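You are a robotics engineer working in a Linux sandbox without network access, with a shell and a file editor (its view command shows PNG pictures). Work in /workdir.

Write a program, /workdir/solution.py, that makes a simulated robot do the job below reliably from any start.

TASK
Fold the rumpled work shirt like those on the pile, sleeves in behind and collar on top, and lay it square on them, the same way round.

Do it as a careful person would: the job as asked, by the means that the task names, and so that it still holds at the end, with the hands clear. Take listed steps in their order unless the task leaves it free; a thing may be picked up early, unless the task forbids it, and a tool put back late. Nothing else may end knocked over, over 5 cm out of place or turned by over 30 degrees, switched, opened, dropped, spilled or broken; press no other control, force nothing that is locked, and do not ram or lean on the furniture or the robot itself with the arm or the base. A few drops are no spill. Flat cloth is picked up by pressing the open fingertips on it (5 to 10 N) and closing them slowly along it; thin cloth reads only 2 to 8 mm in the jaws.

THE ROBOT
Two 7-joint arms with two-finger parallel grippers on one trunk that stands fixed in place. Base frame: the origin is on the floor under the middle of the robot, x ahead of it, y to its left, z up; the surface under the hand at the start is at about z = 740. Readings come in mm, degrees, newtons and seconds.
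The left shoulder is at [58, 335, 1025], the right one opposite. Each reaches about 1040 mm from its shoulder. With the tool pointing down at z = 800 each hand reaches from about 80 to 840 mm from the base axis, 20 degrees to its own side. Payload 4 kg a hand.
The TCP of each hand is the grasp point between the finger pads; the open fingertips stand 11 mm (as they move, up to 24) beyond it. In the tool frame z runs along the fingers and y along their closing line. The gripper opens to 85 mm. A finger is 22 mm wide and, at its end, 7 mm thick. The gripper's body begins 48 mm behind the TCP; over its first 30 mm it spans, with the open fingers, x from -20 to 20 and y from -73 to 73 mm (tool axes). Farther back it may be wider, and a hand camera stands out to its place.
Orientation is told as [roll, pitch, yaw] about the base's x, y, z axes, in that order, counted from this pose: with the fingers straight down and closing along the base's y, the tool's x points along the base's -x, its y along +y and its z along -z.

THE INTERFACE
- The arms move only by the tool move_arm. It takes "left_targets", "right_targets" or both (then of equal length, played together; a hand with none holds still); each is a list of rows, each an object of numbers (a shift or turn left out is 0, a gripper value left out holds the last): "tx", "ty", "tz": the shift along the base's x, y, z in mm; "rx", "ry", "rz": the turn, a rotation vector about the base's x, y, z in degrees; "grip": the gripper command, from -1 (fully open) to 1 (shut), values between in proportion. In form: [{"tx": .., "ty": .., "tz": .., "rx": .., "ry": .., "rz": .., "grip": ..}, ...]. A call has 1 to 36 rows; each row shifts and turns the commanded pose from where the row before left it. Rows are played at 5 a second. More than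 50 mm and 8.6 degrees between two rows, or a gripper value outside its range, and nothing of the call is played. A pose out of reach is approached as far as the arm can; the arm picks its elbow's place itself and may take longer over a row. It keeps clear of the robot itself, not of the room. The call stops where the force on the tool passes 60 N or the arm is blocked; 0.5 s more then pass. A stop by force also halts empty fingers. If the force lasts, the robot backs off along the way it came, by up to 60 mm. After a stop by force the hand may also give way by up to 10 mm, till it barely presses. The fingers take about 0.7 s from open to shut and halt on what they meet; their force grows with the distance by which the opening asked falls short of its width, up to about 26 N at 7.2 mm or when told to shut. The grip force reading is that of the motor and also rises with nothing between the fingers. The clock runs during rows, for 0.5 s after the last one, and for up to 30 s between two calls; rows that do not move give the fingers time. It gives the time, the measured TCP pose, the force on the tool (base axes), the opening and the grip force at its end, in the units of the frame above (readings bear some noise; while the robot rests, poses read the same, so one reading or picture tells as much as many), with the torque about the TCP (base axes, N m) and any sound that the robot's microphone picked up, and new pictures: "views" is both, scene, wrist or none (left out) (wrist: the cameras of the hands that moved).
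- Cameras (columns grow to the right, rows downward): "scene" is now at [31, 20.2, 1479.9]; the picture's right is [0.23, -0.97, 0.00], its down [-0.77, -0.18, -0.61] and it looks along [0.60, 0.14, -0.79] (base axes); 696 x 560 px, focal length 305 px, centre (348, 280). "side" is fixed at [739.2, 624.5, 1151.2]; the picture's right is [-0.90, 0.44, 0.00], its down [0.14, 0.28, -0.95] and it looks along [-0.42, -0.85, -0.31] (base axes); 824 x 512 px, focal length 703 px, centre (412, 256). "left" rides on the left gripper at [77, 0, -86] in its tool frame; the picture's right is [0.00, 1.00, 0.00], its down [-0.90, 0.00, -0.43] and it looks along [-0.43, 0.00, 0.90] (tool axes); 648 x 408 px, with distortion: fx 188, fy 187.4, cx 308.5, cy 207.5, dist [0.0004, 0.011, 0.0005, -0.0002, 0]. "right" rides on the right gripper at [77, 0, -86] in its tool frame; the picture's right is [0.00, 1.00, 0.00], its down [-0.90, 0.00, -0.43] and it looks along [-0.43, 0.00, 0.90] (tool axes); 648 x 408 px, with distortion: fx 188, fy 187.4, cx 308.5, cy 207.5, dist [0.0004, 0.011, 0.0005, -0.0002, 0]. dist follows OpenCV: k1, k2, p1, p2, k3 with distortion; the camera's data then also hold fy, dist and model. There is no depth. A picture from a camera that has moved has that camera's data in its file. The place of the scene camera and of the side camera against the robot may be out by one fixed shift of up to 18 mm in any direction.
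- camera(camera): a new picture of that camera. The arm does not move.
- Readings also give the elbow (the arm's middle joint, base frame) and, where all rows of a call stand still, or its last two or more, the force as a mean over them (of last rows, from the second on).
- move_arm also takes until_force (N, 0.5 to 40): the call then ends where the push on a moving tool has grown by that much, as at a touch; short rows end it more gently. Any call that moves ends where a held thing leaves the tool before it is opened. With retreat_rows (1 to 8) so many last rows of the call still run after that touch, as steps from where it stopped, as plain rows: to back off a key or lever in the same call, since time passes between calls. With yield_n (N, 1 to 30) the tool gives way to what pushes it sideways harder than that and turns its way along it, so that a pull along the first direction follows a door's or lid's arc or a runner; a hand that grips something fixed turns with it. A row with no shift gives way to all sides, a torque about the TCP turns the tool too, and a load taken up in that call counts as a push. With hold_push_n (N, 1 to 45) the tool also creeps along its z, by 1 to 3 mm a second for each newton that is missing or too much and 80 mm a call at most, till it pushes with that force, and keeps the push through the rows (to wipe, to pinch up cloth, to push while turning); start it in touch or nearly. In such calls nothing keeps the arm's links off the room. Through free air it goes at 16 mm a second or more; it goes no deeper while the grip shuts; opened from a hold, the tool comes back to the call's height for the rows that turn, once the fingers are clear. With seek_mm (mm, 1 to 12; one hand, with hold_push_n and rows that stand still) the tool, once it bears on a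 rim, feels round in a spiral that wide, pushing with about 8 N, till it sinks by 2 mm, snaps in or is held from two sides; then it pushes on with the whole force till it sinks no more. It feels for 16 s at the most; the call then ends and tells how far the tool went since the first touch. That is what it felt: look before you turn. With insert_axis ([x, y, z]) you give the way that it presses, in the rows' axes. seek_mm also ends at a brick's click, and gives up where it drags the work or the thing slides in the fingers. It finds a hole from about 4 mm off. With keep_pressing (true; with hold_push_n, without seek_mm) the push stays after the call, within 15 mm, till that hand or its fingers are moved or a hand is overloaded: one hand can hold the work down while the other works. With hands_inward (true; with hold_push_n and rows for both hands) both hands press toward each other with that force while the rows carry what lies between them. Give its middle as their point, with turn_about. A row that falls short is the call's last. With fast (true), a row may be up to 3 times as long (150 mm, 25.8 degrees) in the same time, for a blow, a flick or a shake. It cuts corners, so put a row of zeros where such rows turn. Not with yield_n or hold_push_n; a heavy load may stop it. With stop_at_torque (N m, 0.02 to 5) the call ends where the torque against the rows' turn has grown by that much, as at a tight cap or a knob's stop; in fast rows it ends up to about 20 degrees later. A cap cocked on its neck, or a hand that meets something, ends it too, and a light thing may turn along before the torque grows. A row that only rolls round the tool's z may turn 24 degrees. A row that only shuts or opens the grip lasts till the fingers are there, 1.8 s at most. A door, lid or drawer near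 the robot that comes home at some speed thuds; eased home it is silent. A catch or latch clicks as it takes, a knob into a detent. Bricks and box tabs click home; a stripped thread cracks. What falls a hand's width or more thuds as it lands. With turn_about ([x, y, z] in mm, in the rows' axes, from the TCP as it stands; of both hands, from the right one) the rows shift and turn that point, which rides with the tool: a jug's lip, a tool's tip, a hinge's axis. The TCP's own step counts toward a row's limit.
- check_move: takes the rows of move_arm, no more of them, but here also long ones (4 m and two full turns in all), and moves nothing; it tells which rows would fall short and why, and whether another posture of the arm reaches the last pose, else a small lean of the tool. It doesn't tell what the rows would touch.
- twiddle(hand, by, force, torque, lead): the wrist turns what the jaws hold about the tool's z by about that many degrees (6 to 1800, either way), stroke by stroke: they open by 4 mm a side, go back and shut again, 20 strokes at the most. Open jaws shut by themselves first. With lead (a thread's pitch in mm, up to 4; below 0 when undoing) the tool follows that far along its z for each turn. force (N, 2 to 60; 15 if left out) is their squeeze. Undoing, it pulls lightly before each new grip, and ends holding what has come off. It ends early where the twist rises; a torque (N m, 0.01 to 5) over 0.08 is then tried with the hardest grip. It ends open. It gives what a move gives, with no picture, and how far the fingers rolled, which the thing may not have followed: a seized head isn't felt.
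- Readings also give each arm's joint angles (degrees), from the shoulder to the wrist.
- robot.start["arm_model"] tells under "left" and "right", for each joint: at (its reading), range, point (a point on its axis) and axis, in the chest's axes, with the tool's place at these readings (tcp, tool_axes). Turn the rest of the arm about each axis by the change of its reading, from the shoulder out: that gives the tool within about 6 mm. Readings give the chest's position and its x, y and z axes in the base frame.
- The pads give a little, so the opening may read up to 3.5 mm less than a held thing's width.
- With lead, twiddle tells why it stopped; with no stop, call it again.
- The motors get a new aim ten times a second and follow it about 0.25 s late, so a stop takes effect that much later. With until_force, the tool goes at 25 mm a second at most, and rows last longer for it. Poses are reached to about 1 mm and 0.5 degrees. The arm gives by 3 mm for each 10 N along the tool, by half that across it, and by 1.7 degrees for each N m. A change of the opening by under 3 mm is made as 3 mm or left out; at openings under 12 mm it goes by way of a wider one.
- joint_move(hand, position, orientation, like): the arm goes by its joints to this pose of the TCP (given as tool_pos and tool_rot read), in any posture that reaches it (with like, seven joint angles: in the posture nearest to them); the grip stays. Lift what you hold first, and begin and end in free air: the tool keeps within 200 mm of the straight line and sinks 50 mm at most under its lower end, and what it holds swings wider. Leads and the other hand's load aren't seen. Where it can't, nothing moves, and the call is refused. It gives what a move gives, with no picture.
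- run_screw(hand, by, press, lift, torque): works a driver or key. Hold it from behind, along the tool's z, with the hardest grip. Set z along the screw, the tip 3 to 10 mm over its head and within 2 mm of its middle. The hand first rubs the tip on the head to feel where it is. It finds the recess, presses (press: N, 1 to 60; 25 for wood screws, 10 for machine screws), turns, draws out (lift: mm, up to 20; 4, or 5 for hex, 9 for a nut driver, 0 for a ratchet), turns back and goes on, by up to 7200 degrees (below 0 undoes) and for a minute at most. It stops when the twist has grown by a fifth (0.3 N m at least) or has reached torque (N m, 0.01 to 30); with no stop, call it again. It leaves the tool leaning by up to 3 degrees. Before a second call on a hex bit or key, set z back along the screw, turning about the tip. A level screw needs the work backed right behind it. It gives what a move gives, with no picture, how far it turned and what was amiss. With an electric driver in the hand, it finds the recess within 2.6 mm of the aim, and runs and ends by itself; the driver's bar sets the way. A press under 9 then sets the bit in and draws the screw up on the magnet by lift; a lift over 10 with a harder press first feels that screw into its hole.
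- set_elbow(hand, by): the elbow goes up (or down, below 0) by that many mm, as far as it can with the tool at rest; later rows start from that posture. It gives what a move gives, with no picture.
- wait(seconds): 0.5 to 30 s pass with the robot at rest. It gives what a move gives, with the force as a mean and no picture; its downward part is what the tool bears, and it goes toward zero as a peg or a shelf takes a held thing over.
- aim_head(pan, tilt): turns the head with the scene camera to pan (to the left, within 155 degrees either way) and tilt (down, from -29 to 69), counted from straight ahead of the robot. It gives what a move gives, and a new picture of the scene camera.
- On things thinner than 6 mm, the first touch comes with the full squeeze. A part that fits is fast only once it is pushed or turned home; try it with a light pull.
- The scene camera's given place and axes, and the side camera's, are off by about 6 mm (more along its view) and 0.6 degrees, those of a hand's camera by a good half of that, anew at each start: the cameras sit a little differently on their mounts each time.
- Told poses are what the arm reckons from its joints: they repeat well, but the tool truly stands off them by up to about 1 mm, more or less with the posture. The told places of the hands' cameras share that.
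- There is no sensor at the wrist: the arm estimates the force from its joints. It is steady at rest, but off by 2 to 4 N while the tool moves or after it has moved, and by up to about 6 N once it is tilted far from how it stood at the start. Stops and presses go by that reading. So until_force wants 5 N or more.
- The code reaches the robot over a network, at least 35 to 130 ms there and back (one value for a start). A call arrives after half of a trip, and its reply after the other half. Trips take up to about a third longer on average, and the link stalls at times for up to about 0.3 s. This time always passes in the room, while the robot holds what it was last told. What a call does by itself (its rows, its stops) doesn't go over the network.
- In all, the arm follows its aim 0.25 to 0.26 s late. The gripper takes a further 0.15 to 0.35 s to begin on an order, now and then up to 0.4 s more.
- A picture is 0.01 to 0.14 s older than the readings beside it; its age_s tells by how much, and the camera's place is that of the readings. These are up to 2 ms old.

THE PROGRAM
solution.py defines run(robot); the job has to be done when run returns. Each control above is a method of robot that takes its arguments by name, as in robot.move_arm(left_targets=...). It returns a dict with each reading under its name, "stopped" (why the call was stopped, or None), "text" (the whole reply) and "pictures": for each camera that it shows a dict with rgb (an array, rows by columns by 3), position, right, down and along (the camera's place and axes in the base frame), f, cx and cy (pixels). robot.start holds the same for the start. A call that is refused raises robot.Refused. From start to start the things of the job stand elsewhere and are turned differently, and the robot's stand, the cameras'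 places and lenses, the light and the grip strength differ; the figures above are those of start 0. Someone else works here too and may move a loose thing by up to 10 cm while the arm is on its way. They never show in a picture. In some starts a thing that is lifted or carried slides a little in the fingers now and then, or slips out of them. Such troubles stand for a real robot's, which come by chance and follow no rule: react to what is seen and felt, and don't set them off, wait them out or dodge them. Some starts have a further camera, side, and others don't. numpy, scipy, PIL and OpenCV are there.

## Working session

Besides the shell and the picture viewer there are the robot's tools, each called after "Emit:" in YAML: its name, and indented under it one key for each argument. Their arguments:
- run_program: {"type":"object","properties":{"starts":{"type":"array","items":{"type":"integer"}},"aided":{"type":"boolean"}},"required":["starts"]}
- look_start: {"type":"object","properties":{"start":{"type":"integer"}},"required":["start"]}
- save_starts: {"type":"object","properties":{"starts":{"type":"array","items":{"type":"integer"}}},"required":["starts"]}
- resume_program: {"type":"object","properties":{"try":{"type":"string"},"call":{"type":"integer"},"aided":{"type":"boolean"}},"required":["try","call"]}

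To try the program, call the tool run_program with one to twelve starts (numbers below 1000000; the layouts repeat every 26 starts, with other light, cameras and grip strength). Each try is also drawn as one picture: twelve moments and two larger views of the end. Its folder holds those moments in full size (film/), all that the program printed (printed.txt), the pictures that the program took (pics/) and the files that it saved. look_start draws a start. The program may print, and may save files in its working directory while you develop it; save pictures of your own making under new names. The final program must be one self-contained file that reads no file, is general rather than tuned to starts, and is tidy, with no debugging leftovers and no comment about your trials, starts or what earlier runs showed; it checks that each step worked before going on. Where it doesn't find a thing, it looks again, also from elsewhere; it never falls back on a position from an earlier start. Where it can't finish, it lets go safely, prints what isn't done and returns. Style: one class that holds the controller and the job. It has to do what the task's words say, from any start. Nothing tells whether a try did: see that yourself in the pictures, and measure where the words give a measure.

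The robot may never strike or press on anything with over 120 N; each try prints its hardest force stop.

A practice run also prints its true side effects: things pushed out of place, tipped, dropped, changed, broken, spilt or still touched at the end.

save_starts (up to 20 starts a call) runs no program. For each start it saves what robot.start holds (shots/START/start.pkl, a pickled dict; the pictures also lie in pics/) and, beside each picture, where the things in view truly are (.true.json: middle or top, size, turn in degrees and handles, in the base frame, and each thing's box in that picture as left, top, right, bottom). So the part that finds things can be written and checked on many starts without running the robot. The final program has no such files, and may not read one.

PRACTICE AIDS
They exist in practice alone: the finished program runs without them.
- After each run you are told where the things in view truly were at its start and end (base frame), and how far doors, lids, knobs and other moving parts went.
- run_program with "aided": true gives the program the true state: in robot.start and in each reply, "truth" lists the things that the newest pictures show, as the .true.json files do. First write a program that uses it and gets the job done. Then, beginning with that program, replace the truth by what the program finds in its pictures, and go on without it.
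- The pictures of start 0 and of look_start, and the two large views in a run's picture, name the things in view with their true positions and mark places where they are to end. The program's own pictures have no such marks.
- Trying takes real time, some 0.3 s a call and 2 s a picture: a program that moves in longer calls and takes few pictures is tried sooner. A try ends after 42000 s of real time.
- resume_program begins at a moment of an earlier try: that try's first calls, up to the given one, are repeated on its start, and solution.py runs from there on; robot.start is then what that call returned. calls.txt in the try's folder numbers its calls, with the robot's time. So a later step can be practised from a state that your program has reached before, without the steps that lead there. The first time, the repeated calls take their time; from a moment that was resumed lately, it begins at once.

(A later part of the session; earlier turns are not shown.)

```bash
cd /workdir; sed -n 420,830p src/base.py
```

```text
    def play(self, poses, fast=False, views="none", resumed=0):
        """Take the hands through equally long lists of (fingertip point, orientation, grip or None)."""
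        most_mm, most_degrees = (100.0, 20.0) if fast else (49.5, 8.5)
        steps, stages = {hand: [] for hand in poses}, []
        last = {hand: (np.array(self.state[hand + "_tool_pos"]), self.orientation(hand)) for hand in poses}
        for number, stage in enumerate(zip(*poses.values())):
            changes = {}
            for hand, (tip, orientation, grip) in zip(poses, stage):
                orientation = reaching(hand, tip, orientation)
                tcp = tip + TCP_TO_TIPS * orientation.apply(UP)
                changes[hand] = (tcp - last[hand][0], (orientation * last[hand][1].inv()).as_rotvec(degrees=True), grip)
                last[hand] = (tcp, orientation)
            count = 1 + int(max(max(np.linalg.norm(shift) / most_mm, np.linalg.norm(turn) / most_degrees)
                                for shift, turn, _ in changes.values()))
            stages += [number] * count
            for hand, (shift, turn, grip) in changes.items():
                row = dict(zip(("tx", "ty", "tz", "rx", "ry", "rz"), (np.append(shift, turn) / count).tolist()))
                steps[hand] += [row if grip is None else dict(row, grip=grip)] * count
        for first in range(0, len(stages), 36):
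            reply = self.call("move_arm", fast=fast, views=views if first + 36 >= len(stages) else "none",
                              **{hand + "_targets": rows[first:first + 36] for hand, rows in steps.items()})
            slip = re.search(r"row (\d+).*left the tool", reply["stopped"] or "")
            if slip and resumed < 3 and self.hold() >= ONE_LAYER:
                number = stages[min(first + int(slip.group(1)), len(stages)) - 1]
                return self.play({hand: way[number:] for hand, way in poses.items()}, fast, views, resumed + 1)
            if slip:
                raise Slip("the cloth slipped out of the fingers")
            if reply["stopped"]:
                raise Setback(f"the arms were stopped ({reply['stopped']})")
        for hand in poses:
            if np.linalg.norm(np.array(self.state[hand + "_tool_pos"]) - last[hand][0]) > 25:
                raise Setback(f"the {hand} hand fell short")
        return reply

    def glide(self, ways, step=46.0, ease=2, yaws=None, straighten=0.0, views="none"):
        """Move the fingertips together along polylines, starting and ending gently; `straighten` takes off that share of lean."""
        lines = {hand: np.vstack([self.tip(hand), way]) for hand, way in ways.items()}
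        turns = {hand: (yaws or {}).get(hand, self.yaw[hand]) - self.yaw[hand] for hand in ways}
        legs = np.max([np.linalg.norm(np.diff(line, axis=0), axis=1) for line in lines.values()], axis=0)
        marks = np.append(0, np.cumsum(legs + 1e-6))
        count = ease + 1 + int(max(marks[-1] / step, max(map(abs, turns.values())) / (step / 7)))
        pace = np.minimum(ease + 1, np.minimum(np.arange(1, count + 1), np.arange(count, 0, -1)))
        poses = {}
        for hand, line in lines.items():
            poses[hand] = []
            for done in np.cumsum(pace) / pace.sum():
                tip = np.array([np.interp(done * marks[-1], marks, line[:, axis]) for axis in range(3)])
                duck, cant = (lean[hand] * (1 - done * straighten) for lean in (self.duck, self.cant))
                poses[hand].append((tip, attitude(hand, tip, self.yaw[hand] + done * turns[hand], duck, cant), None))
            self.yaw[hand] += turns[hand]
            self.duck[hand], self.cant[hand] = duck, cant
        return self.play(poses, fast=step > 48, views=views)

    def home(self):
        """Bring both arms into their working posture, first the one that is in the other's way."""
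        for hand in HANDS if self.tip("left")[1] + self.tip("right")[1] < 200 else HANDS[::-1]:
            side = np.sign(SHOULDER[hand][1])
            self.duck[hand] = self.cant[hand] = 0.0
            try:
                self.call("joint_move", hand=hand, position=[480, 290 * side, 1100], orientation=[0, 0, 180],
                          like=[6, 20, 0, 75, 0, 85, -6 * side])
                self.yaw[hand] = 180.0
            except self.robot.Refused:
                self.glide({hand: [[480, 290 * side, 1100 - TCP_TO_TIPS]]}, step=70, ease=1, yaws={hand: 180.0})

    def park(self, hand, y):
        """Take an idle hand at least as far to its own side as `y`."""
        tip = self.tip(hand)
        if (y - tip[1]) * SHOULDER[hand][1] > 0:
            self.glide({hand: [[440, y, 1075]]}, step=90, ease=1, yaws={hand: 180.0})

    def raise_elbows(self, hands=HANDS):
        """Turning the wrists makes the elbows wander; put them back on top."""
        for hand in hands:
            if abs(self.swivel(hand)) > 9:
                self.call("set_elbow", hand=hand, by=300)

    # ---- seeing ----

    def scan(self, columns):
        """Hand-camera pictures of the table's whole depth; `columns` gives the y of each hand that looks."""
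        rows = [(self.edge + 150, 0.0), (min(self.edge + 420, 640.0), max(0.0, (self.edge - 200) / 9))]
        if np.mean([self.tip(hand)[0] for hand in columns]) > self.edge + 300:
            rows.reverse()
        pictures = []
        for x, lean in rows:
            poses = {}
            for hand, y in columns.items():
                tip = np.array([x + 5 * lean, y, 1075.0])
                upright = attitude(hand, tip, 180.0)
                tilted = leaning((1, 0), lean) * Rotation.from_euler("z", 180, degrees=True)
                poses[hand] = [(tip, tilted if lean and (least_lean(hand, tip, (1, 0)) or 0) < lean else upright, -1.0)]
                self.yaw[hand] = 180.0
            reply = self.play(poses, fast=True, views="wrist")
            pictures += [reply["pictures"][hand] for hand in columns]
        self.raise_elbows()
        return pictures

    def find_workspace(self):
        """Find the table's edge, the pile, and the free stretch of table between it and the other things."""
        for columns in ({"left": 290, "right": -290}, {"left": 450, "right": -150}):
            pictures = self.scan(columns)
            blue = top_view(pictures, PILE_TOP - 7)[1]
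            fits = [self.fit_pile(outline) for outline in outlines(blue > BLUE, 50000)]
            if fits and min(cost for _, cost in fits) < 14:
                break
        else:
            raise Setback("the pile was not found")
        self.pile = min(fits, key=lambda fit: fit[1])[0]
        colours, blue = top_view(pictures, TABLE + 4)
        rows, columns = (MAP_X[:, 0] < 430) & (MAP_X[:, 0] > 170), np.abs(MAP_Y[0]) < 350
        band, bare = colours[rows][:, columns], (blue[rows][:20, columns] < 0.2).all(0)
        change = np.median(np.abs(band / (np.median(band[:20], axis=0) + 1) - 1).max(-1)[:, bare], axis=1)
        self.edge = float(MAP_X[rows, 0][np.argmax(change > 0.22)]) if change.max() > 0.22 else 200.0
        grey = colours.mean(-1)
        other = (grey > 1.3 * cv2.medianBlur(np.minimum(grey, 255).astype(np.uint8), 91)) | (blue < -0.35)
        other &= (MAP_X > self.edge + 30) & (MAP_X < self.edge + 450) & (cv2.erode(grey, np.ones((25, 25))) > 5)
        for outline in outlines(blue > 0.25, 15000):
            other &= ~region(outline, 25)
        self.locate_pile()
        right = self.pile_edge() + 8
        self.left_end = min([y for y in (o[:, 1].min() for o in outlines(other, 400)) if y > right + 300], default=right + 780)
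        self.measure_room()

    def measure_room(self):
        left, right = self.left_end, self.pile_edge() + 8
        self.room = left - right
        self.middle = float(np.clip(100, min(right + 380, (left + right) / 2), max(left - 380, (left + right) / 2)))

    def watch_pile(self, pictures):
        """Notice if someone has moved the pile."""
        near = region(place(self.pile, whole(FOLDED)), 150)
        for outline in outlines((top_view(pictures, PILE_TOP - 6)[1] > BLUE) & near, 70000):
            pose, cost = self.fit_pile(outline)
            self.note("watch", off=pose - self.pile, cost=cost)
            if cost < 6 and np.linalg.norm(pose[:2] - self.pile[:2]) > 35:
                self.pile = pose
                self.measure_room()

    def calibrate(self, hand, xy, height):
        """Find how far a hand's camera sees things off their place: look at the cloth at `xy` twice, half a turn apart."""
        target = np.append(xy, height)
        outward = unit((target - SHOULDER[hand])[:2])
        neutral = heading(outward) + 180
        for lean in range(0, 50, 5):
            tilt = leaning(outward, lean)
            needed = least_lean(hand, target + tilt.apply([0, 0, 330]) + np.append(20 * outward, 0), outward)
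            if needed is not None and needed <= lean:
                break
        self.glide({hand: [target + tilt.apply([0, 0, 330])]}, step=90, ease=1, yaws={hand: neutral})
        seen = []
        for yaw in (neutral - 90, neutral, neutral + 90, neutral):
            turn = tilt * Rotation.from_euler("z", yaw, degrees=True)
            tip = target + turn.apply([CAMERA_OUT * (yaw != neutral), 0, 330])
            reply = self.play({hand: [(tip, turn, -1.0)]}, fast=True, views="none" if yaw == neutral else "wrist")
            self.raise_elbows([hand])
            if yaw != neutral:
                near = np.hypot(MAP_X - xy[0], MAP_Y - xy[1]) < 260
                patches = outlines((top_view([reply["pictures"][hand]], height)[1] > BLUE) & near, 8000)
                seen += [(centre(patch), turn) for patch in patches[:1]]
        if len(seen) == 2 and np.linalg.norm(seen[0][0] - seen[1][0]) < 30:
            self.bias[hand] += seen[0][1].inv().apply(np.append(seen[0][0] - seen[1][0], 0) / 2) * [1, 1, 0]
        self.note("bias " + hand, bias=self.bias[hand], lean=lean)

    @staticmethod
    def fit_pile(outline):
        depth = depth_map(outline)
        return min((refine(depth, sample(whole(FOLDED)), (*outline.mean(0), angle), 30.0) for angle in (-20, 0, 20)),
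                   key=lambda fit: fit[1])

    def pile_edge(self):
        """The y of the pile's leftmost point."""
        return place(self.pile, whole(FOLDED))[:, 1].max()

    def view_pile(self, height):
        """The pile, with whatever cloth touches it, seen from straight above."""
        self.park("left", self.pile[1] + 560)
        for shift in (0, 100, -100):
            colours, blue = top_view(self.scan({"right": max(self.pile[1] + shift, -640.0)}), height)
            patches = outlines((blue > BLUE) & region(place(self.pile, whole(FOLDED)), 220), 50000)
            if patches:
                return View(colours, blue, min(patches, key=lambda patch: np.linalg.norm(centre(patch) - self.pile[:2])))
        raise Setback("the pile was not found again")

    def locate_pile(self):
        """Measure the bare pile; returns its view."""
        for _ in range(3):
            view, before = self.view_pile(PILE_TOP - 6), self.pile
            self.pile = self.fit_pile(view.outline)[0]
            if np.linalg.norm(self.pile[:2] - before[:2]) < 80:
                break
        return view

    def survey(self, height=4.0):
        """Look for the shirt on the free part of the table, then more widely."""
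        for spread in (210, 340):
            columns = {"left": min(self.middle + spread, 720.0), "right": self.middle - spread}
            pictures = self.scan(columns)
            self.watch_pile(pictures)
            view = self.shirt_in(*top_view(pictures, TABLE + height))
            if view:
                return view
        raise Setback("the shirt was not found")

    def shirt_in(self, colours, blue):
        """The view of the largest patch of cloth beside the pile, or None."""
        pile = np.vstack([place(self.pile, whole(FOLDED)) + shift for shift in ((0, 6), (30, -70), (-30, -70))])
        cloth = (blue > BLUE) & ~region(cv2.convexHull(np.float32(pile))[:, 0], 12) & (MAP_X > self.edge - 90)
        patches = outlines(cloth, 8000)
        return View(colours, blue, patches[0]) if patches else None

    # ---- handling cloth ----

    def pinch_pose(self, hand, xy, normal, give, floor=0.0, scoop=0.0, hover=105.0):
        """Fingertip point, orientation, yaw and awkwardness of a pinch with both fingertips on the table."""
        options, duck, cant = [], self.duck[hand], self.cant[hand]
        for closing in normal + np.linspace(-give, give, 9):
            outward = toward(closing + 90)
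            radial = outward @ unit(xy - SHOULDER[hand][:2])
            outward = outward * np.sign(radial + 1e-6)
            under_wrist = xy + WRIST_TO_TIPS * np.radians(scoop) * toward(closing)
            leans = [least_lean(hand, above(under_wrist, height), outward, duck, cant) for height in (floor, floor + hover - 40)]
            if None not in leans and max(map(abs, leans)) < 56:
                lean, yaw = max(leans, key=abs), yaw_for(hand, xy, closing)
                turn = leaning(outward, lean) * leaning(toward(closing), -scoop) * Rotation.from_euler("z", yaw, degrees=True)
                tip = above(xy, floor + 9 * abs(np.sin(np.radians(lean))))
                strain = 80 * (1 - abs(radial)) if duck or cant else abs(lean)
                options.append((tip, turn, yaw, strain + 0.15 * abs(closing - normal)))
        return min(options, key=lambda option: option[3], default=(None, None, None, np.inf))

    def approach(self, goals, width, height=105.0):
        """Turn the wrists where they are, then bring each hand to hover over its (fingertip point, orientation, yaw)."""
        ready, hover = {}, {}
        for hand, (tip, turn, self.yaw[hand]) in goals.items():
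            ready[hand] = [(self.tip(hand), attitude(hand, self.tip(hand), self.yaw[hand]), opening(width))]
            hover[hand] = [(tip + height * turn.apply(UP) + rise * UP, turn, None) for rise in (40, 0)]
        for poses in (ready, hover):
            self.play(poses, fast=True)
            self.raise_elbows(goals)

    def pinch(self, spots, width=44.0, floor=0.5, scoop=0.0, lift=30.0, descent=(105, 14, 5)):
        """Press the open fingertips on the cloth at each hand's spot, shut them, lift, and check the hold."""
        goals = {hand: self.pinch_pose(hand, *spot, floor, scoop, descent[0])[:3] for hand, spot in spots.items()}
        if any(tip is None for tip, _, _ in goals.values()):
            raise Setback("the cloth is out of reach")
        self.approach(goals, width, descent[0])
        grasp = {hand: [(tip + height * UP, turn, None) for height in descent[1:]]
                 + [(tip, turn, None), (tip, turn, 1.0), (tip + lift * UP, turn, None)] for hand, (tip, turn, _) in goals.items()}
        self.holding |= set(spots)
        self.play(grasp)
        self.check_hold()

    def scooping(self, hand, xy, closing, width, floor):
        """The poses in which the outer finger slides from `xy` along the table to the inner one, and their yaw."""
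        poses, count = [], int(width / 12)
        for gap, scoop in zip(np.linspace(width, 14, count), np.linspace(10, 17, count)):
            height = floor + (gap / 2 + 7) * np.sin(np.radians(scoop)) - retraction(gap)
            tip, turn, yaw, _ = self.pinch_pose(hand, xy - (width - gap / 2) * toward(closing), closing, 0.0, height, scoop)
            if tip is None:
                raise Setback("the cloth is out of reach")
            poses.append((tip, turn, opening(gap)))
        return poses, yaw

    def pinch_layers(self, rims, width, floor):
        """Pinch a thick edge: the inner finger rests on top while the outer one pushes all layers toward it."""
        stages, goals = {}, {}
        for hand, rim in rims.items():
            stages[hand], yaw = self.scooping(hand, *rim, width, floor)
            goals[hand] = (*stages[hand][0][:2], yaw)
        self.approach(goals, width, 70.0)
        self.holding |= set(rims)
        self.play({hand: [(poses[0][0] + height * UP, poses[0][1], None) for height in (22, 9, 0)]
                   for hand, poses in stages.items()})
        self.play({hand: poses[1:] + [(*poses[-1][:2], 1.0)] for hand, poses in stages.items()})
        self.check_hold()

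    def take(self, view, choose, least=TWO_LAYERS, pinch=None, width=44.0, floor=0.5, **how):
        """Pinch the spots that `choose` finds in a view; after a poor hold, look again and open wider.

        Returns the places that are held and the view in which they were found.
        """
        for attempt in range(3):
            spots = choose(view)
            try:
                (pinch or self.pinch)(spots, width + 12 * (attempt > 0), min(floor, 2.0) if attempt else floor, **how)
                if self.hold() >= least or attempt == 2:
                    return {hand: spot[0] for hand, spot in spots.items()}, view
            except Slip:
                pass
            self.glide({hand: [above(self.tip(hand)[:2], 12)] for hand in spots}, ease=0)
            self.release({hand: 35 * toward(spot[1]) for hand, spot in spots.items()}, width=30)
            before, view = view, self.survey()
            if np.linalg.norm(centre(view.outline) - centre(before.outline)) > 30:
                raise Setback("the shirt was moved")
        raise Setback("the cloth could not be pinched")

    def hold(self):
        """The thinnest hold of the hands that should hold cloth."""
        return min((self.state[hand + "_width"] for hand in self.holding), default=np.inf)

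    def check_hold(self):
        if self.hold() < ONE_LAYER:
            raise Slip("a hand holds no cloth")

    def carry(self, ways, **options):
        self.glide(ways, **options)
        self.check_hold()

    def release(self, wipes, width=24.0, rise=0.0):
        """Open the fingers a little and stroke outward by each hand's shift, which lays the pinched end flat.

        Over other cloth the stroke has to rise, or it drags the end along.
        """
        poses = {}
        for hand, shift in wipes.items():
            tip, turn = self.tip(hand), self.orientation(hand)
            way = [tip + np.append(shift, rise) / 2, tip + np.append(shift, rise), tip + np.append(shift, 90)]
            poses[hand] = [(tip, turn, opening(width))] + [
                (p, attitude(hand, p, self.yaw[hand], self.duck[hand], self.cant[hand]), None) for p in way]
            self.duck[hand] = self.cant[hand] = 0.0
        self.holding -= set(wipes)
        self.play(poses)

    def lay(self, ends, drop, turn=0.0, turn_back=None):
        """Hang the cloth from both hands, then let it down moving away from the robot till they are at `ends`.

        With `turn_back`, each hand then comes back by so much, which folds the held side in.
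        """
        far = np.mean([xy[0] for xy in ends.values()])
        travel = min(drop + 12, far - NEAREST_HANG)

        def way(*stations):
            return {hand: [above((far - travel + ahead, xy[1]) + ahead / travel * np.array([xy[0] - far, 0]), height)
                           for ahead, height in stations] for hand, xy in ends.items()}

        yaws = {hand: yaw_for(hand, ends[hand], self.yaw[hand] + 90) for hand in HANDS}
        yaws = {hand: self.yaw[hand] + np.clip(yaws[hand] + turn - self.yaw[hand], -60, 60) for hand in HANDS}
        self.carry(way((0, drop + 40)), step=85, ease=3, yaws=yaws)
        self.carry(way((15, travel - 20), (0.8 * travel, 0.22 * travel), (travel, 8 if turn_back is None else 16)), ease=1)
        if turn_back is None:
            self.release({"left": np.array([38.0, 15.0]), "right": np.array([38.0, -15.0])})
        else:
            self.fold_over(ends, {hand: ends[hand] - (back, 0) for hand, back in zip(HANDS, turn_back)})
            self.release({"left": np.array([-16.0, 8.0]), "right": np.array([-16.0, -8.0])})

    def put_down(self, hand):
        """Let the shirt down from one hand on the free part of the table."""
        x, y = self.edge + 250, max(min(self.middle, 250.0), self.pile_edge() + 220)
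        self.park(*(("right", y - 330) if hand == "left" else ("left", y + 330)))
        self.carry({hand: [above((x, y), 740)]}, step=80, ease=3, yaws={hand: 180.0}, straighten=1)
        self.carry({hand: [above((x, y + 50), 70)]}, step=60, ease=1)
        self.release({hand: np.array([0.0, 10.0])}, width=70)

    def let_go(self):
        """After a setback: put down what is still held up, and clear the hands."""
        held = [hand for hand in HANDS if hand in self.holding and self.state[hand + "_width"] >= ONE_LAYER
                and self.tip(hand)[2] > PILE_TOP + 60]
        self.holding = set(held[:1])
        for hand in HANDS:
            if hand not in self.holding:
                tip = self.tip(hand)
                self.play({hand: [(tip, self.orientation(hand), opening(50))]})
                if tip[2] < 950:
                    back = np.append(30 * unit(SHOULDER[hand][:2] - tip[:2]), 0)
                    self.glide({hand: [tip + 60 * UP, tip + back + 200 * UP]}, step=70, ease=0, straighten=1)
        for hand in held[:1]:
            self.put_down(hand)
        self.home()

    # ---- spreading the shirt out ----

    def lay_by_diagonal(self, view, aim, floor):
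        """Hang the shirt from the spot of its rim nearest to `aim`, take its lowest corner too, and lay it out.

        Returns the two places at which it was let go.
        """
        def choose(seen):
            rim = seen.outline[seen.outline[:, 0] > self.edge + 12]
            beyond_reach = np.maximum(np.linalg.norm(rim - SHOULDER["left"][:2], axis=1) - 900, 0)
            point = rim[(np.linalg.norm(rim - aim, axis=1) + 10 * beyond_reach).argmin()]
            return seen.rim(point, give=55, inset=28) if heaped else seen.rim(point, give=40)

        heaped = floor > 1
        x, y = self.edge + 210, min(self.middle - 170, 170.0)
        if self.pinch_pose("left", *choose(view), floor, 8, hover=170)[0] is None:
            self.park("left", choose(view)[0][1] + 330)
            self.take(view, lambda seen: {"right": choose(seen)}, ONE_LAYER, floor=2.0, **HEAP_PINCH)
            self.put_down("right")
            return []
        self.park("right", min(y - 260, choose(view)[0][1] - 340))
        self.take(view, lambda seen: {"left": choose(seen)}, ONE_LAYER, floor=floor, **(HEAP_PINCH if heaped else {}))
        self.park("right", y - 260)
        self.carry({"left": [above((x, y), 860)]}, step=90, ease=3, yaws={"left": 180.0})
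        lookout = [x - 20, y - 200, 1030]
        self.carry({"left": [above((x, y + 10), 770), above((x, y + 380), 420)], "right": [self.tip("right"), lookout]},
                   step=60, ease=1, yaws={"right": 180.0})
        tail = self.pinch_tail(lookout)
        half = min(y + 780 - tail[1], 720.0, self.room - 70) / 2
        self.note("tail", y=y, tail=tail, half=half)
        far = min(self.edge + 530, 850.0)
        ends = {"left": np.array([far, self.middle + half - 10]), "right": np.array([far, self.middle - half - 10])}
        self.lay(ends, 530)
        return list(ends.values())

    def pinch_tail(self, lookout):
        """Pinch with the right hand the end of the shirt that trails on the table from the left; returns its place."""
        for attempt in range(4):
            view = self.shirt_in(*top_view([self.call("camera", camera="right")["pictures"]["right"]], TABLE + 4))
            spot = view and view.rim(view.farthest([0, -1]), give=40, inset=13 + 11 * attempt)
            if not spot or spot[0][1] > self.tip("left")[1] - 130:
                self.carry({"left": [self.tip("left") + [0, 90, -90]]}, ease=1)
```

```bash
cd /workdir; sed -n 830,1221p src/base.py; cat src/devbot.py
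```

```text
                self.carry({"left": [self.tip("left") + [0, 90, -90]]}, ease=1)
                continue
            try:
                self.pinch({"right": spot}, min(44 + 14 * attempt, 72))
                return spot[0]
            except Slip:
                self.holding.discard("right")
                self.check_hold()
                self.play({"right": [(self.tip("right"), self.orientation("right"), -1.0)]})
                self.glide({"right": [lookout]}, step=90, ease=0, yaws={"right": 180.0})
        raise Setback("the lowest corner could not be pinched")

    def lay_by_side(self, view, pose, hold, lies_open, fold):
        """Take one side by its upper `hold` and its hem corner, and lay the shirt along the table with that side farthest."""
        def choose(seen):
            places = place(pose, hold), seen.hem_corner(pose, np.sign(hold[0]))
            return {hand: seen.rim(np.maximum(xy, (self.edge + 22, -np.inf)), give)
                    for hand, xy, give in zip(HANDS, places, (30, 40))}

        held, _ = self.take(view, choose)
        between = held["left"] - held["right"]
        out = np.clip(2 * (SHOULDER_HOLD[1] - hold[1]), 0, 85)  # how far out on the sleeve the left hand holds
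        span = np.clip(np.linalg.norm(between) + 6, 562, 580) if lies_open else 550 - 0.35 * out
        # Before the last fold, the whole of the near sleeve has to lie on the table.
        far, hem = max(self.edge + (556 if fold else 512), 803.0), self.middle - 330
        ends = {"left": np.array([far + out, hem + span]), "right": np.array([far, hem])}
        self.note("lay", held=[unplace(pose, xy) for xy in held.values()], span=span, fold=fold, back=self.turn_back)
        self.lay(ends, SHIRT[:, 0].max() + SHOULDER_HOLD[0] - 10, wrap(90 - heading(between)) / 2, self.turn_back if fold else None)
        return list(ends.values())

    def open_pose(self, view):
        """The shirt's pose if its near half lies open with the collar to the left, else None; and its flaws, under 1 if flat."""
        points, normals = sample(whole(SHIRT))
        body = (points[:, 0] > -241) & (points[:, 0] < 110)
        guess = search(view.depth, view.outline, (points[body], normals[body]), np.zeros(2), range(66, 120, 6))[0]
        _, corners, neck, cost = view.frame(guess, 200)
        hem = corners[-1] + 238 * unit(corners[1] - corners[-1])
        pose = np.append(hem, heading(neck[:2] - hem))
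        length, skew = np.linalg.norm(neck[:2] - pose[:2]), abs(wrap(neck[2] - pose[2]))
        slant = abs(wrap(heading(corners[-1] - corners[1]) - 90 - pose[2]))
        near, far = np.min([view.edges(pose, along) * (-1, 1) for along in (40, 200, 330)], axis=0)
        creases = view.creases(pose, (-FOLD, 0), (30, 600))
        self.note("flat?", pose=pose, collar=cost, length=length, skew=skew, hem=slant, near=near, far=far, up=view.face_up(pose), creases=creases, excess=view.excess(pose, 1))
        if cost > 7 or not 590 < length < 690 or max(skew, slant) > 16 or near < 185 or far < 80:
            return None, np.inf
        return pose, max(cost / 6, abs(length - 650) / 30, skew / 9, slant / 8, (240 - near) / 25, creases / 0.055)

    def clear_side(self, view, ends):
        """A side whose hem corner shows: whether the left hand can take its upper end, the pose, and that hold."""
        sides = []
        for sign in (1, -1):
            pose, cost = view.side(sign)
            expected = any(np.linalg.norm(place(pose, (240 * sign, 0)) - end) < 130 for end in ends)
            leftward = 20 < wrap(pose[2]) < 160
            self.note("side", sign=sign, pose=pose, cost=cost, expected=expected, up=view.face_up(pose))
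            if cost < (13.5 if expected and leftward else 10):
                sides.append((cost, leftward, pose, SHOULDER_HOLD * [sign, 1]))
        pose, cost = view.bare_hem()
        sleeve = unplace(pose, view.farthest(place((0, 0, pose[2]), (-0.7, 1))))
        self.note("hem", pose=pose, cost=min(cost, 99), sleeve=sleeve)
        if cost < 7.2 and 430 < sleeve[1] < 640:
            sides.append((cost + 3, True, pose, sleeve))
        return min(sides, key=lambda side: side[0], default=(0, False, None, None))[1:]

    def spread(self):
        """Lay the shirt flat and face down along the table, its far side folded in; returns its view and pose."""
        ends, flips, misses, folded, blind = [], 0, 0, False, [NEAR, NEAR_RIGHT]
        while True:
            view = self.survey()
            pose, flaws = self.open_pose(view)
            lies_open = pose is not None
            if lies_open and folded:
                excess = view.excess(pose, 1)
                self.turn_back += np.clip(excess, -25, 25)
                if max(flaws, np.abs(excess).max() / 20) < max(1, flips / 4):
                    return view, pose
            if self.lays >= MOST_LAYS:
                raise Setback("the shirt would not lie flat")
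            self.lays += 1
            folded = lies_open and view.face_up(pose)
            leftward, pose, hold = (True, pose, SHOULDER_HOLD * [-1, 1]) if lies_open else self.clear_side(view, ends)
            try:
                if leftward and misses < 2 and flips < (8 if lies_open else 3):
                    ends, flips = self.lay_by_side(view, pose, hold, lies_open, folded), flips + 1
                else:
                    if flips and ends:
                        aim = ends[0] + (60, 100)  # the far shoulder, as the other hem corner then hangs lowest
                    elif pose is not None and misses < 2:
                        aim = place(pose, (np.copysign(335, hold[0]), 545))
                    elif ends:
                        aim, blind = blind[0], blind[::-1]
                    else:
                        aim = RIGHT if self.lays == 1 else LEFT
                    floor = 0.5 if ends else 7.0 if self.lays == 1 else 2.0
                    ends, flips, folded = self.lay_by_diagonal(view, aim, floor), 0, False
                misses = 0
            except Setback as setback:
                print(f"Spreading the shirt again: {setback}.")
                self.let_go()
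                ends, misses, folded = [], misses + 1, False

    # ---- folding ----

    def check(self, faults):
        """Raise the first of the named faults that is present; the last attempt goes on regardless."""
        present = [name for name, found in faults.items() if found]
        if present and self.strict:
            raise Setback(present[0])
        return present

    def fold_over(self, spots, targets):
        """Swing the pinched shoulder and hem corner over in an arc from `spots` to `targets`."""
        ways = {}
        for hand, landing in zip(HANDS, (22, 14)):
            middle, radius = (spots[hand] + targets[hand]) / 2, (spots[hand] - targets[hand]) / 2
            ways[hand] = [above(middle + radius * np.cos(angle), landing + 0.8 * np.linalg.norm(radius) * np.sin(angle))
                          for angle in np.radians([25, 50, 75, 105, 130, 155, 180])]
        self.carry(ways, step=38.0, ease=1)

    def fold_side(self, view, pose):
        """Fold the near side onto the back with its sleeve across it, making up in part for the far side's fold."""
        def choose(seen):
            out = np.clip(place(pose, (0, 545))[0] - self.edge - 18, 265, 338)
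            return {"left": seen.rim(place(pose, (-out, np.interp(out, SHIRT[5:3:-1, 0], SHIRT[5:3:-1, 1]))), give=30),
                    "right": seen.rim(seen.hem_corner(pose, -1), give=40)}

        excess = np.clip(view.excess(pose, 1), -24, 24)
        held, seen = self.take(view, choose, lift=15)
        pose = seen.follow(view, pose, pose)
        spots = unplace(pose, list(held.values()))
        targets = np.column_stack([excess - self.turn_over - spots[:, 0], (max(spots[0, 1] - 2, 548), spots[1, 1] + 2)])
        self.fold_over(held, dict(zip(HANDS, place(pose, targets))))
        self.release({hand: place((0, 0, pose[2]), (wipe, 0)) for hand, wipe in (("left", 36), ("right", 46))})
        view = self.survey(7)
        error = view.excess(pose, -1) + excess / 2
        self.turn_over -= np.clip(error, -25, 25)
        self.note("sides", held=spots, stops=targets[:, 0], pose=pose, error=error, edges=[view.edges(pose, a) for a in (40, 150, 300, 450, 570)], neck=unplace(pose, view.frame(pose)[2][:2]))
        widths = [np.ptp(view.edges(pose, along)) for along in range(300, 541, 40)]
        self.check({"the near side is not folded straight": np.abs(error).max() > 30,
                    "the sides are not folded straight": max(abs(np.mean(widths) - 274) / 26, np.ptp(widths) / 45) > 1})
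        return view, pose

    def far_and_near(self, spots):
        """Share out two spots that lie one behind the other; the near hand ducks under the far one's arm."""
        spots = sorted(spots, key=lambda spot: -spot[0][0])
        far, near = min((HANDS, HANDS[::-1]), key=lambda hands: max(
            self.pinch_pose(hand, *spot, 3.0)[3] for hand, spot in zip(hands, spots)) + 8 * (hands[0] == "right"))
        self.duck[near] = 1.0
        return dict(zip((far, near), spots))

    def fold_hem(self, view, pose):
        """Roll the hem over onto the shoulders; returns the package's view and pose."""
        def choose(seen):
            return self.far_and_near([(place(pose, (across, seen.ends(pose, across)[0] + 9)), pose[2] + 180, 60.0)
                                      for across in seen.edges(pose, 40) + (20, -20)])

        pose = view.frame(pose)[0]
        held, view = self.take(view, choose, width=52.0, floor=2.0, scoop=4, lift=20)
        pose, _, neck, _ = view.frame(pose)
        length, way = np.linalg.norm(neck[:2] - pose[:2]), toward(pose[2])
        drag = place(pose, (0, 620))[1] - max(300.0, self.pile_edge() + 375)
        if drag > 40:
            self.carry({hand: [above(xy + 8 * way, 70), above(xy + (12 - drag) * way, 70)] for hand, xy in held.items()}, ease=1)
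            pose, held = np.append(pose[:2] - drag * way, pose[2]), {hand: xy - drag * way for hand, xy in held.items()}
        reach = 2 * (length + GROWTH - FOLDED_LENGTH) - 28
        stations = ((30, 75), (110, 85), (reach - 150, 85), (reach - 40, 56), (reach, 38))
        self.carry({hand: [above(xy + ahead * way, height) for ahead, height in stations] for hand, xy in held.items()}, ease=1)
        self.release({hand: 28 * way + 6 * unit(xy - sum(held.values()) / 2) for hand, xy in held.items()}, width=32, rise=28)
        view = self.survey(12)
        pose = view.package(pose)
        self.check_package(view, pose)
        return view, pose

    def check_package(self, view, pose):
        edges = np.array([view.edges(pose, along) for along in range(30, 271, 10)])
        width, length = np.median(np.ptp(edges, axis=1)), view.length(pose)
        neck = view.frame(np.append(place(pose, (0, length - 670)), pose[2]))[2]
        self.note("package", pose=pose, edges=edges[::4], ends=[view.ends(pose, a) for a in (-115, -75, 0, 75, 115)], neck=unplace(pose, neck[:2]))
        print(f"The folded shirt measures {width:.0f} by {length:.0f} mm.")
        self.check({"the folded shirt is not of the pile's size": max(abs(width - 2 * FOLD), abs(length + GROWTH - FOLDED_LENGTH)) > TOLERANCE,
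                    "something sticks out of the folded shirt": np.abs(edges).max() > width / 2 + 20,
                    "the collar is not in the middle": abs(unplace(pose, neck[:2])[0]) > TOLERANCE})

    # ---- stacking ----

    def slide_pile(self, target):
        """Push the pile sideways to the pose `target` with the right hand's spread fingertips, low on its side."""
        way = target[:2] - self.pile[:2]
        across = place((0, 0, self.pile[2]), (1, 0))
        normal = heading(across * np.sign(way @ across))
        slant = np.clip(wrap(heading(way) - normal), -28, 28)
        push = toward(normal + slant)
        contact = self.pile[:2] - push * (FOLD + 9) / np.cos(np.radians(slant))
        distance = way @ push
        yaw = yaw_for("right", contact + way / 2, self.pile[2])

        def low(mark, height=0.0):
            xy, turned = contact + mark * push, (target[2] - self.pile[2]) * np.clip(2 * mark / distance, 0, 1)
            for skew in range(0, 50, 3):
                outward = toward(self.pile[2] + turned - 90 + skew)
                lean = least_lean("right", above(xy, 60 * (mark < 0)), outward)
                if lean is not None and lean < 30:
                    break
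            else:
                raise Setback("the pile's side is out of reach")
            if way[1] < 0:
                lean = max(lean, 15.0) if lean > -1 else lean
            elif lean > 9:
                # Turn the hand so that neither fingertip stands higher than the lowest shirt.
                turned += max(0.0, skew - np.degrees(np.arcsin(0.14 / np.sin(np.radians(lean)))))
            turn = leaning(outward, lean) * Rotation.from_euler("z", yaw + turned, degrees=True)
            return above(xy, height + 2.5 + np.abs(turn.as_matrix()[2, :2]) @ [11, 33] - retraction(52)), turn, opening(52)

        self.approach({"right": (*low(-45)[:2], yaw)}, 52)
        self.play({"right": [low(-45, 40), low(-45, 12), low(-45)]})
        self.note("down", plan=low(-45)[0], off=self.tip("right") - low(-45)[0])
        self.play({"right": [low(-35), low(-25)]})
        self.note("down", plan=low(-25)[0], off=self.tip("right") - low(-25)[0])
        if self.tip("right")[2] > low(-25)[0][2] + 5:
            raise Setback("the fingers did not get down beside the pile")
        marks = np.append([-15, -5, 5, 17], np.linspace(32, max(distance - 10, 32), 2 + int(distance / 26)))
        self.play({"right": [low(mark) for mark in marks[marks < distance]]
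                   + [low(distance), low(distance - 15), low(distance - 40, 5), low(distance - 40, 150)]})
        self.yaw["right"] += target[2] - self.pile[2]
        self.pile = np.append(self.pile[:2] + distance * push, target[2])

    def square_pile(self):
        """Measure the pile, and push its top shirt back if a push has slid it along the one below."""
        for _ in range(3):
            left, right = self.locate_pile().edges(self.pile, 0)
            self.note("pile width", edges=[left, right])
            if right - left < 2 * FOLD + 25:
                return
            self.pile[:2] = place(self.pile, (left + FOLD, 0))
            self.slide_pile(np.append(place(self.pile, (right - left - 2 * FOLD + 15, 0)), self.pile[2]))
        raise Setback("the pile is not square")

    def fetch_pile(self, view):
        """Slide the pile toward the folded shirt if the left hand could not otherwise reach over it."""
        self.locate_pile()
        for attempt in range(3):
            corners = place(self.pile, [(-115, 205), (-115, -180)]) - SHOULDER["left"][:2]
            wanted = max(-y - np.sqrt(max(reach ** 2 - x ** 2, 0)) for (x, y), reach in zip(corners, (930, 860)))
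            distance = min(wanted, view.outline[:, 1].min() - self.pile_edge() - 70)
            if distance < (50 if attempt else 30):
                return
            if self.pile_home is None:
                self.pile_home = self.pile.copy()
            self.slide_pile(self.pile + [0, distance, 0])
            self.square_pile()
        raise Setback("the pile could not be brought within reach")

    def return_pile(self):
        """Push the pile back to where it stood."""
        for attempt in range(4):
            if self.pile_home is None or abs(self.pile_home[1] - self.pile[1]) < 18:
                return
            if attempt < 3:
                before, pose = self.view_pile(PILE_TOP + 5), self.pile
                self.slide_pile(self.pile_home)
                self.pile = self.view_pile(PILE_TOP + 5).follow(before, pose, self.pile)
                self.note("returned", pose=self.pile, home=self.pile_home)
        raise Setback("the pile is not back in its place")

    def stack(self, view, pose):
        """Lift the package by its fold, turn it, and lay it on the pile collar first, toward the robot.

        Each hand holds over the middle of a side flap, so that the flap does not swing open.
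        """
        def choose(seen):
            for apart in range(122, 200, 6):
                spots = zip(HANDS, seen.edges(pose, 45).mean() + 8 + np.array([apart, -apart]) / 2, (160, 200))
                rims = {hand: (place(pose, (across, seen.ends(pose, across)[0] - 7)), pose[2] + turn) for hand, across, turn in spots}
                far = self.scooping("left", *rims["left"], 50, 0)[0]
                self.cant["right"] = 12 + min(-np.degrees(far[-1][1].apply(UP)[0]), 30)
                near = self.scooping("right", *rims["right"], 50, 0)[0]
                if min(map(camera_gap, near, far)) > 66:
                    break
            self.note("inset", apart=apart, gap=min(map(camera_gap, near, far)))
            return rims

        _, view = self.take(view, choose, ALL_LAYERS, self.pinch_layers, width=50.0, floor=0.0)
        pose = view.package(np.append(place(pose, (0, -40)), pose[2]))
        across, bites = (dict(zip(HANDS, values)) for values in unplace(pose, [self.tip(hand)[:2] for hand in HANDS]).T)
        bite = np.mean(list(bites.values()))
        # The hand that holds nearer to the collar stays lower, so that the shirt hangs straight.
        lower = {hand: bites[hand] - bite for hand in HANDS}
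        hang, lift = view.length(pose) - 45, PILE_TOP - TABLE
        last = 47 - (view.length(pose) + GROWTH) / 2
        self.note("stack", pose=pose, held=[unplace(pose, self.tip(hand)[:2]) for hand in HANDS], hang=hang)
        self.carry({hand: [above(place(pose, (across[hand], bite + ahead * hang)), rise * hang + 15 - lower[hand])
                           for ahead, rise in ((0, 0.1), (0.15, 0.5), (0.3, 0.9), (0.2, 1.15))] for hand in HANDS}, step=38)
        self.on_pile = True
        origin, start = place(pose, (0, bite + 0.2 * hang)), place(self.pile, (0, last + hang + 25))
        turn = wrap(self.pile[2] + 180 - pose[2])
        yaws = {}
        for hand in HANDS:
            neutral = heading(self.pile[:2] - SHOULDER[hand][:2]) + 180
            yaws[hand] = np.clip(self.yaw[hand] + turn, neutral - 115, neutral + 115)
        route = [(*(origin + (start - origin) * done), pose[2] + turn * done) for done in np.linspace(0.2, 1, 5)]
        self.carry({hand: [above(place(stop, (across[hand], 0)), hang + lift + 35 - lower[hand]) for stop in route]
                    for hand in HANDS}, yaws=yaws, step=38, ease=5, straighten=1)
        stations = ((hang + 25, hang, 0), (hang - 25, hang - 40, 0), (90, 70, 0.3), (35, 30, 1), (0, 20, 1))
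        self.carry({hand: [above(place(self.pile, (-across[hand], last + ahead + flat * lower[hand])),
                                 lift + height - (1 - flat) * lower[hand]) for ahead, height, flat in stations]
                    for hand in HANDS}, step=36)
        self.release({hand: place((0, 0, self.pile[2]), (0, -36)) for hand in HANDS}, width=40)

    def check_stack(self):
        """Check that the shirt lies on the pile, print up and within its edges; returns the faults."""
        view = self.view_pile(PILE_TOP + 10)
        overhang = (np.abs(unplace(self.pile, view.outline)).max(0) - (FOLD, FOLDED_LENGTH / 2)).max()
        lettering = unplace(self.pile, view.lettering())
        offset, slant = np.inf, np.inf
        if len(lettering) > 40:
            offset, slant = np.abs(lettering.mean(0) - PRINT).max(), np.degrees(np.arctan(np.polyfit(*lettering.T, 1)[0]))
        self.note("placed", edges=[view.edges(self.pile, a) for a in (-150, -75, 0, 60, 120)], ends=[view.ends(self.pile, a) for a in (-115, -75, 0, 75, 115)], print=lettering.mean(0) if len(lettering) else 0, slant=slant, creases=view.creases(self.pile, (-110, 110), (-150, 90)))
        print(f"On the pile it overhangs by {overhang:.0f} mm, and its print is {offset:.0f} mm out of place.")
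        return self.check({"the shirt overhangs the pile": overhang > TOLERANCE + 5,
                           "the shirt does not lie square on the pile": offset > TOLERANCE + 3 or abs(slant) > 15})

    def clear_pile(self):
        """Take the shirt off the pile if it touches it, and put it down on the free part of the table."""
        for angle in (130, -130, 20, 160, -30):
            beside = self.shirt_in(*top_view(self.scan({"left": self.middle + 210, "right": self.middle - 210}), TABLE + 4))
            if beside and beside.outline[:, 1].min() > self.pile_edge() + 35:
                self.on_pile = False
                return
            view = self.view_pile(PILE_TOP)
            spot = view.rim(view.farthest(toward(self.pile[2] + angle)), give=55, inset=24)
            raised = (np.abs(unplace(self.pile, spot[0])) < (FOLD + 40, FOLDED_LENGTH / 2 + 40)).all()
            try:
                self.pinch({"right": spot}, floor=2.0 + raised * (PILE_TOP - TABLE), lift=120, **HEAP_PINCH)
                self.put_down("right")
            except Setback:
                self.let_go()
        raise Setback("the shirt could not be taken off the pile")

    # ---- the job ----

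    def prepare(self):
        self.home()
        self.find_workspace()
        self.calibrate("right", self.pile[:2], PILE_TOP - 6)
        heap = centre(self.survey(30).outline)
        self.park("right", heap[1] - 450)
        self.calibrate("left", heap, TABLE + 30)

    def start_over(self):
        self.let_go()
        if self.on_pile:
            self.clear_pile()
        self.locate_pile()
        self.return_pile()
        self.measure_room()

    def fold_and_stack(self):
        """Returns what is amiss with the shirt on the pile."""
        view, pose = self.fold_hem(*self.fold_side(*self.spread()))
        self.fetch_pile(view)
        self.stack(view, pose)
        return self.check_stack()

    def run(self):
        troubles = (Setback, self.robot.Refused)
        undone, prepared = [], False
        for attempt in range(ATTEMPTS):
            self.strict = attempt < ATTEMPTS - 1 and self.lays < MOST_LAYS - 5
            try:
                if prepared:
                    self.start_over()
                else:
                    self.prepare()
                    prepared = True
                undone = self.fold_and_stack()
                break
            except troubles as trouble:
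                print(f"Attempt {attempt + 1} did not work out: {trouble}.")
                undone = [f"the shirt is not folded and stacked ({trouble})"]
        for step in (self.let_go, self.return_pile, self.home):
            try:
                step()
            except troubles as trouble:
                undone.append(str(trouble))
        print("Not done: " + "; ".join(undone) + "." if undone else "The shirt lies folded on the pile.")

    def note(self, what, **facts):
        pass


def run(robot):
    ShirtFolder(robot).run()
import sys,os,time,pickle,traceback; sys.path.insert(0,'/workdir/src')
import base
from base import *
def rnd(v):
    try: return np.round(np.array(v,float),3 if np.abs(np.array(v,float)).max()<1 else 1).tolist()
    except Exception: return v
class Quit(Exception): pass
class Dev(ShirtFolder):
    limit=6000
    def __init__(s,robot):
        super().__init__(robot); s.f=open('log.txt','a'); s.n=0; s.t0=time.time(); s.truth=robot.start.get('truth'); base.print=lambda *a:s.log('PRINT',*a)
    def log(s,*a): print(*a,file=s.f,flush=True)
    def note(s,what,**k): s.log('   >>',what,*[f'{a}={rnd(b)}' for a,b in k.items()])
    def call(s,control,**k):
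        if time.time()-s.t0>s.limit: s.log('QUIT'); raise Quit()
        r=super().call(control,**k); s.n+=1; st=s.state
        who=[x.name for x in traceback.extract_stack()[::-1]]; who=[w for w in who if w not in('play','glide','carry','call')][:2]
        rows=len(k.get('left_targets') or k.get('right_targets') or [])
        lean=lambda h:int(np.degrees(np.arccos(min(1,s.orientation(h).apply(UP)[2]))))
        s.log(f"#{s.n} [{st['t']:.1f}|{time.time()-s.t0:.0f}] {'<'.join(who)}({rows})",*[f"{h[0].upper()}{s.tip(h).round().astype(int).tolist()} w{st[h+'_width']} t{lean(h)} F{int(np.linalg.norm(st[h+'_wrist_force']))} j3,7:{int(st[h+'_joint angles'][2])},{int(st[h+'_joint angles'][6])}" for h in HANDS],r.get('stopped') or '',*[l[:200] for l in r.get('text','').split('\n') if 'reach' in l or 'sound' in l or 'CLOSE' in l])
        if r.get('truth') and r.get('pictures'): s.truth=r['truth']
        return r
    def dump(s,v):
        np.savez_compressed(f'view{s.n:03d}.npz',c=np.clip(v.colours,0,255).astype(np.uint8),b=v.blue.astype(np.float16),o=v.outline)
        pickle.dump({k:x for k,x in s.__dict__.items() if k in('edge','middle','axis','room','pile','yaw','pile_home','bias','lays')},open(f'state{s.n:03d}.pkl','wb'))
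        for t in s.truth or []:
            if 'rumpled' in t['name']: s.log('     T',np.array(t['own_corners']).astype(int).tolist(),'neck',np.array(t['neck']).astype(int).tolist(),t['lies_open'],t['top_z'])
    def carry(s,ways,**k):
        k.setdefault('views','scene'); return super().carry(ways,**k)
    def survey(s,*a):
        v=super().survey(*a); s.dump(v); return v
    def view_pile(s,*a):
        v=super().view_pile(*a); s.note('pile',pose=s.pile,true=[t['centre']+[t['yaw']+90] for t in s.truth or [] if 'folded' in t['name']])
        if s.on_pile: s.dump(v); s.true()
        return v
    def prepare(b):
        super().prepare(); b.note('ws',edge=b.edge,middle=b.middle,room=b.room)
        b.call('aim_head',pan=heading([550,b.middle-100]),tilt=42)
    def true(b):
        for t in b.truth or []:
            if 'rumpled' in t['name'] and any('folded' in q['name'] for q in b.truth):
                P=max([q for q in b.truth if 'folded' in q['name']],key=lambda q:q['centre'][2]); P=np.array(P['centre'][:2]+[P['yaw']+90])
                b.note('true',corners=unplace(P,np.array(t['corners'])[:,:2]),centre=unplace(P,t['centre'][:2]),neck=unplace(P,t['neck'][:2]),own=unplace(P,np.array(t['own_corners'])[:,:2]),top=t['top_z']-779)
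```

```bash
cd /workdir; tail -55 solution.py
```

```text
        pass


import sys,os,time,pickle,traceback
def rnd(v):
    try: return np.round(np.array(v,float),3 if np.abs(np.array(v,float)).max()<1 else 1).tolist()
    except Exception: return v
class Quit(Exception): pass
class Dev(ShirtFolder):
    limit=5400
    def __init__(s,robot):
        super().__init__(robot); s.f=open('log.txt','a'); s.n=0; s.t0=time.time(); s.truth=robot.start.get('truth'); globals()['print']=lambda *a:s.log('PRINT',*a)
    def log(s,*a): s.f.write(' '.join(map(str,a))+'\n'); s.f.flush()
    def note(s,what,**k): s.log('   >>',what,*[f'{a}={rnd(b)}' for a,b in k.items()])
    def call(s,control,**k):
        if time.time()-s.t0>s.limit: s.log('QUIT'); raise Quit()
        r=super().call(control,**k); s.n+=1; st=s.state
        who=[x.name for x in traceback.extract_stack()[::-1]]; who=[w for w in who if w not in('play','glide','carry','call')][:2]
        rows=len(k.get('left_targets') or k.get('right_targets') or [])
        lean=lambda h:int(np.degrees(np.arccos(min(1,s.orientation(h).apply(UP)[2]))))
        s.log(f"#{s.n} [{st['t']:.1f}|{time.time()-s.t0:.0f}] {'<'.join(who)}({rows})",*[f"{h[0].upper()}{s.tip(h).round().astype(int).tolist()} w{st[h+'_width']} t{lean(h)} F{int(np.linalg.norm(st[h+'_wrist_force']))} j3,7:{int(st[h+'_joint angles'][2])},{int(st[h+'_joint angles'][6])}" for h in HANDS],r.get('stopped') or '',*[l[:200] for l in r.get('text','').split('\n') if 'reach' in l or 'sound' in l or 'CLOSE' in l])
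        if r.get('truth') and r.get('pictures'): s.truth=r['truth']
        return r
    def dump(s,v):
        np.savez_compressed(f'view{s.n:03d}.npz',c=np.clip(v.colours,0,255).astype(np.uint8),b=v.blue.astype(np.float16),o=v.outline)
        pickle.dump({k:x for k,x in s.__dict__.items() if k in('edge','middle','axis','room','pile','yaw','pile_home','bias','lays')},open(f'state{s.n:03d}.pkl','wb'))
        for t in s.truth or []:
            if 'rumpled' in t['name']: s.log('     T',np.array(t['own_corners']).astype(int).tolist(),'neck',np.array(t['neck']).astype(int).tolist(),t['lies_open'],t['top_z'])
    def carry(s,ways,**k):
        k.setdefault('views','scene'); return super().carry(ways,**k)
    def survey(s,*a):
        v=super().survey(*a); s.dump(v); return v
    def view_pile(s,*a):
        v=super().view_pile(*a); s.note('pile',pose=s.pile,true=[t['centre']+[t['yaw']+90] for t in s.truth or [] if 'folded' in t['name']])
        if s.on_pile: s.dump(v); s.true()
        return v
    def prepare(b):
        super().prepare(); b.note('ws',edge=b.edge,middle=b.middle,room=b.room)
        b.call('aim_head',pan=heading([550,b.middle-100]),tilt=42)
    def true(b):
        for t in b.truth or []:
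            if 'rumpled' in t['name'] and any('folded' in q['name'] for q in b.truth):
                P=max([q for q in b.truth if 'folded' in q['name']],key=lambda q:q['centre'][2]); P=np.array(P['centre'][:2]+[P['yaw']+90])
                b.note('true',corners=unplace(P,np.array(t['corners'])[:,:2]),centre=unplace(P,t['centre'][:2]),neck=unplace(P,t['neck'][:2]),own=unplace(P,np.array(t['own_corners'])[:,:2]),top=t['top_z']-779)

V={}
def job(b,v={}):
    b.__dict__.update(v)
    try: b.run()
    except Quit: pass
def run(robot):
    job(Dev(robot))
def lenient(s,faults):
    s.log('   >> FAULTS',[k for k,v in faults.items() if v]); return []
Dev.check=lenient
```

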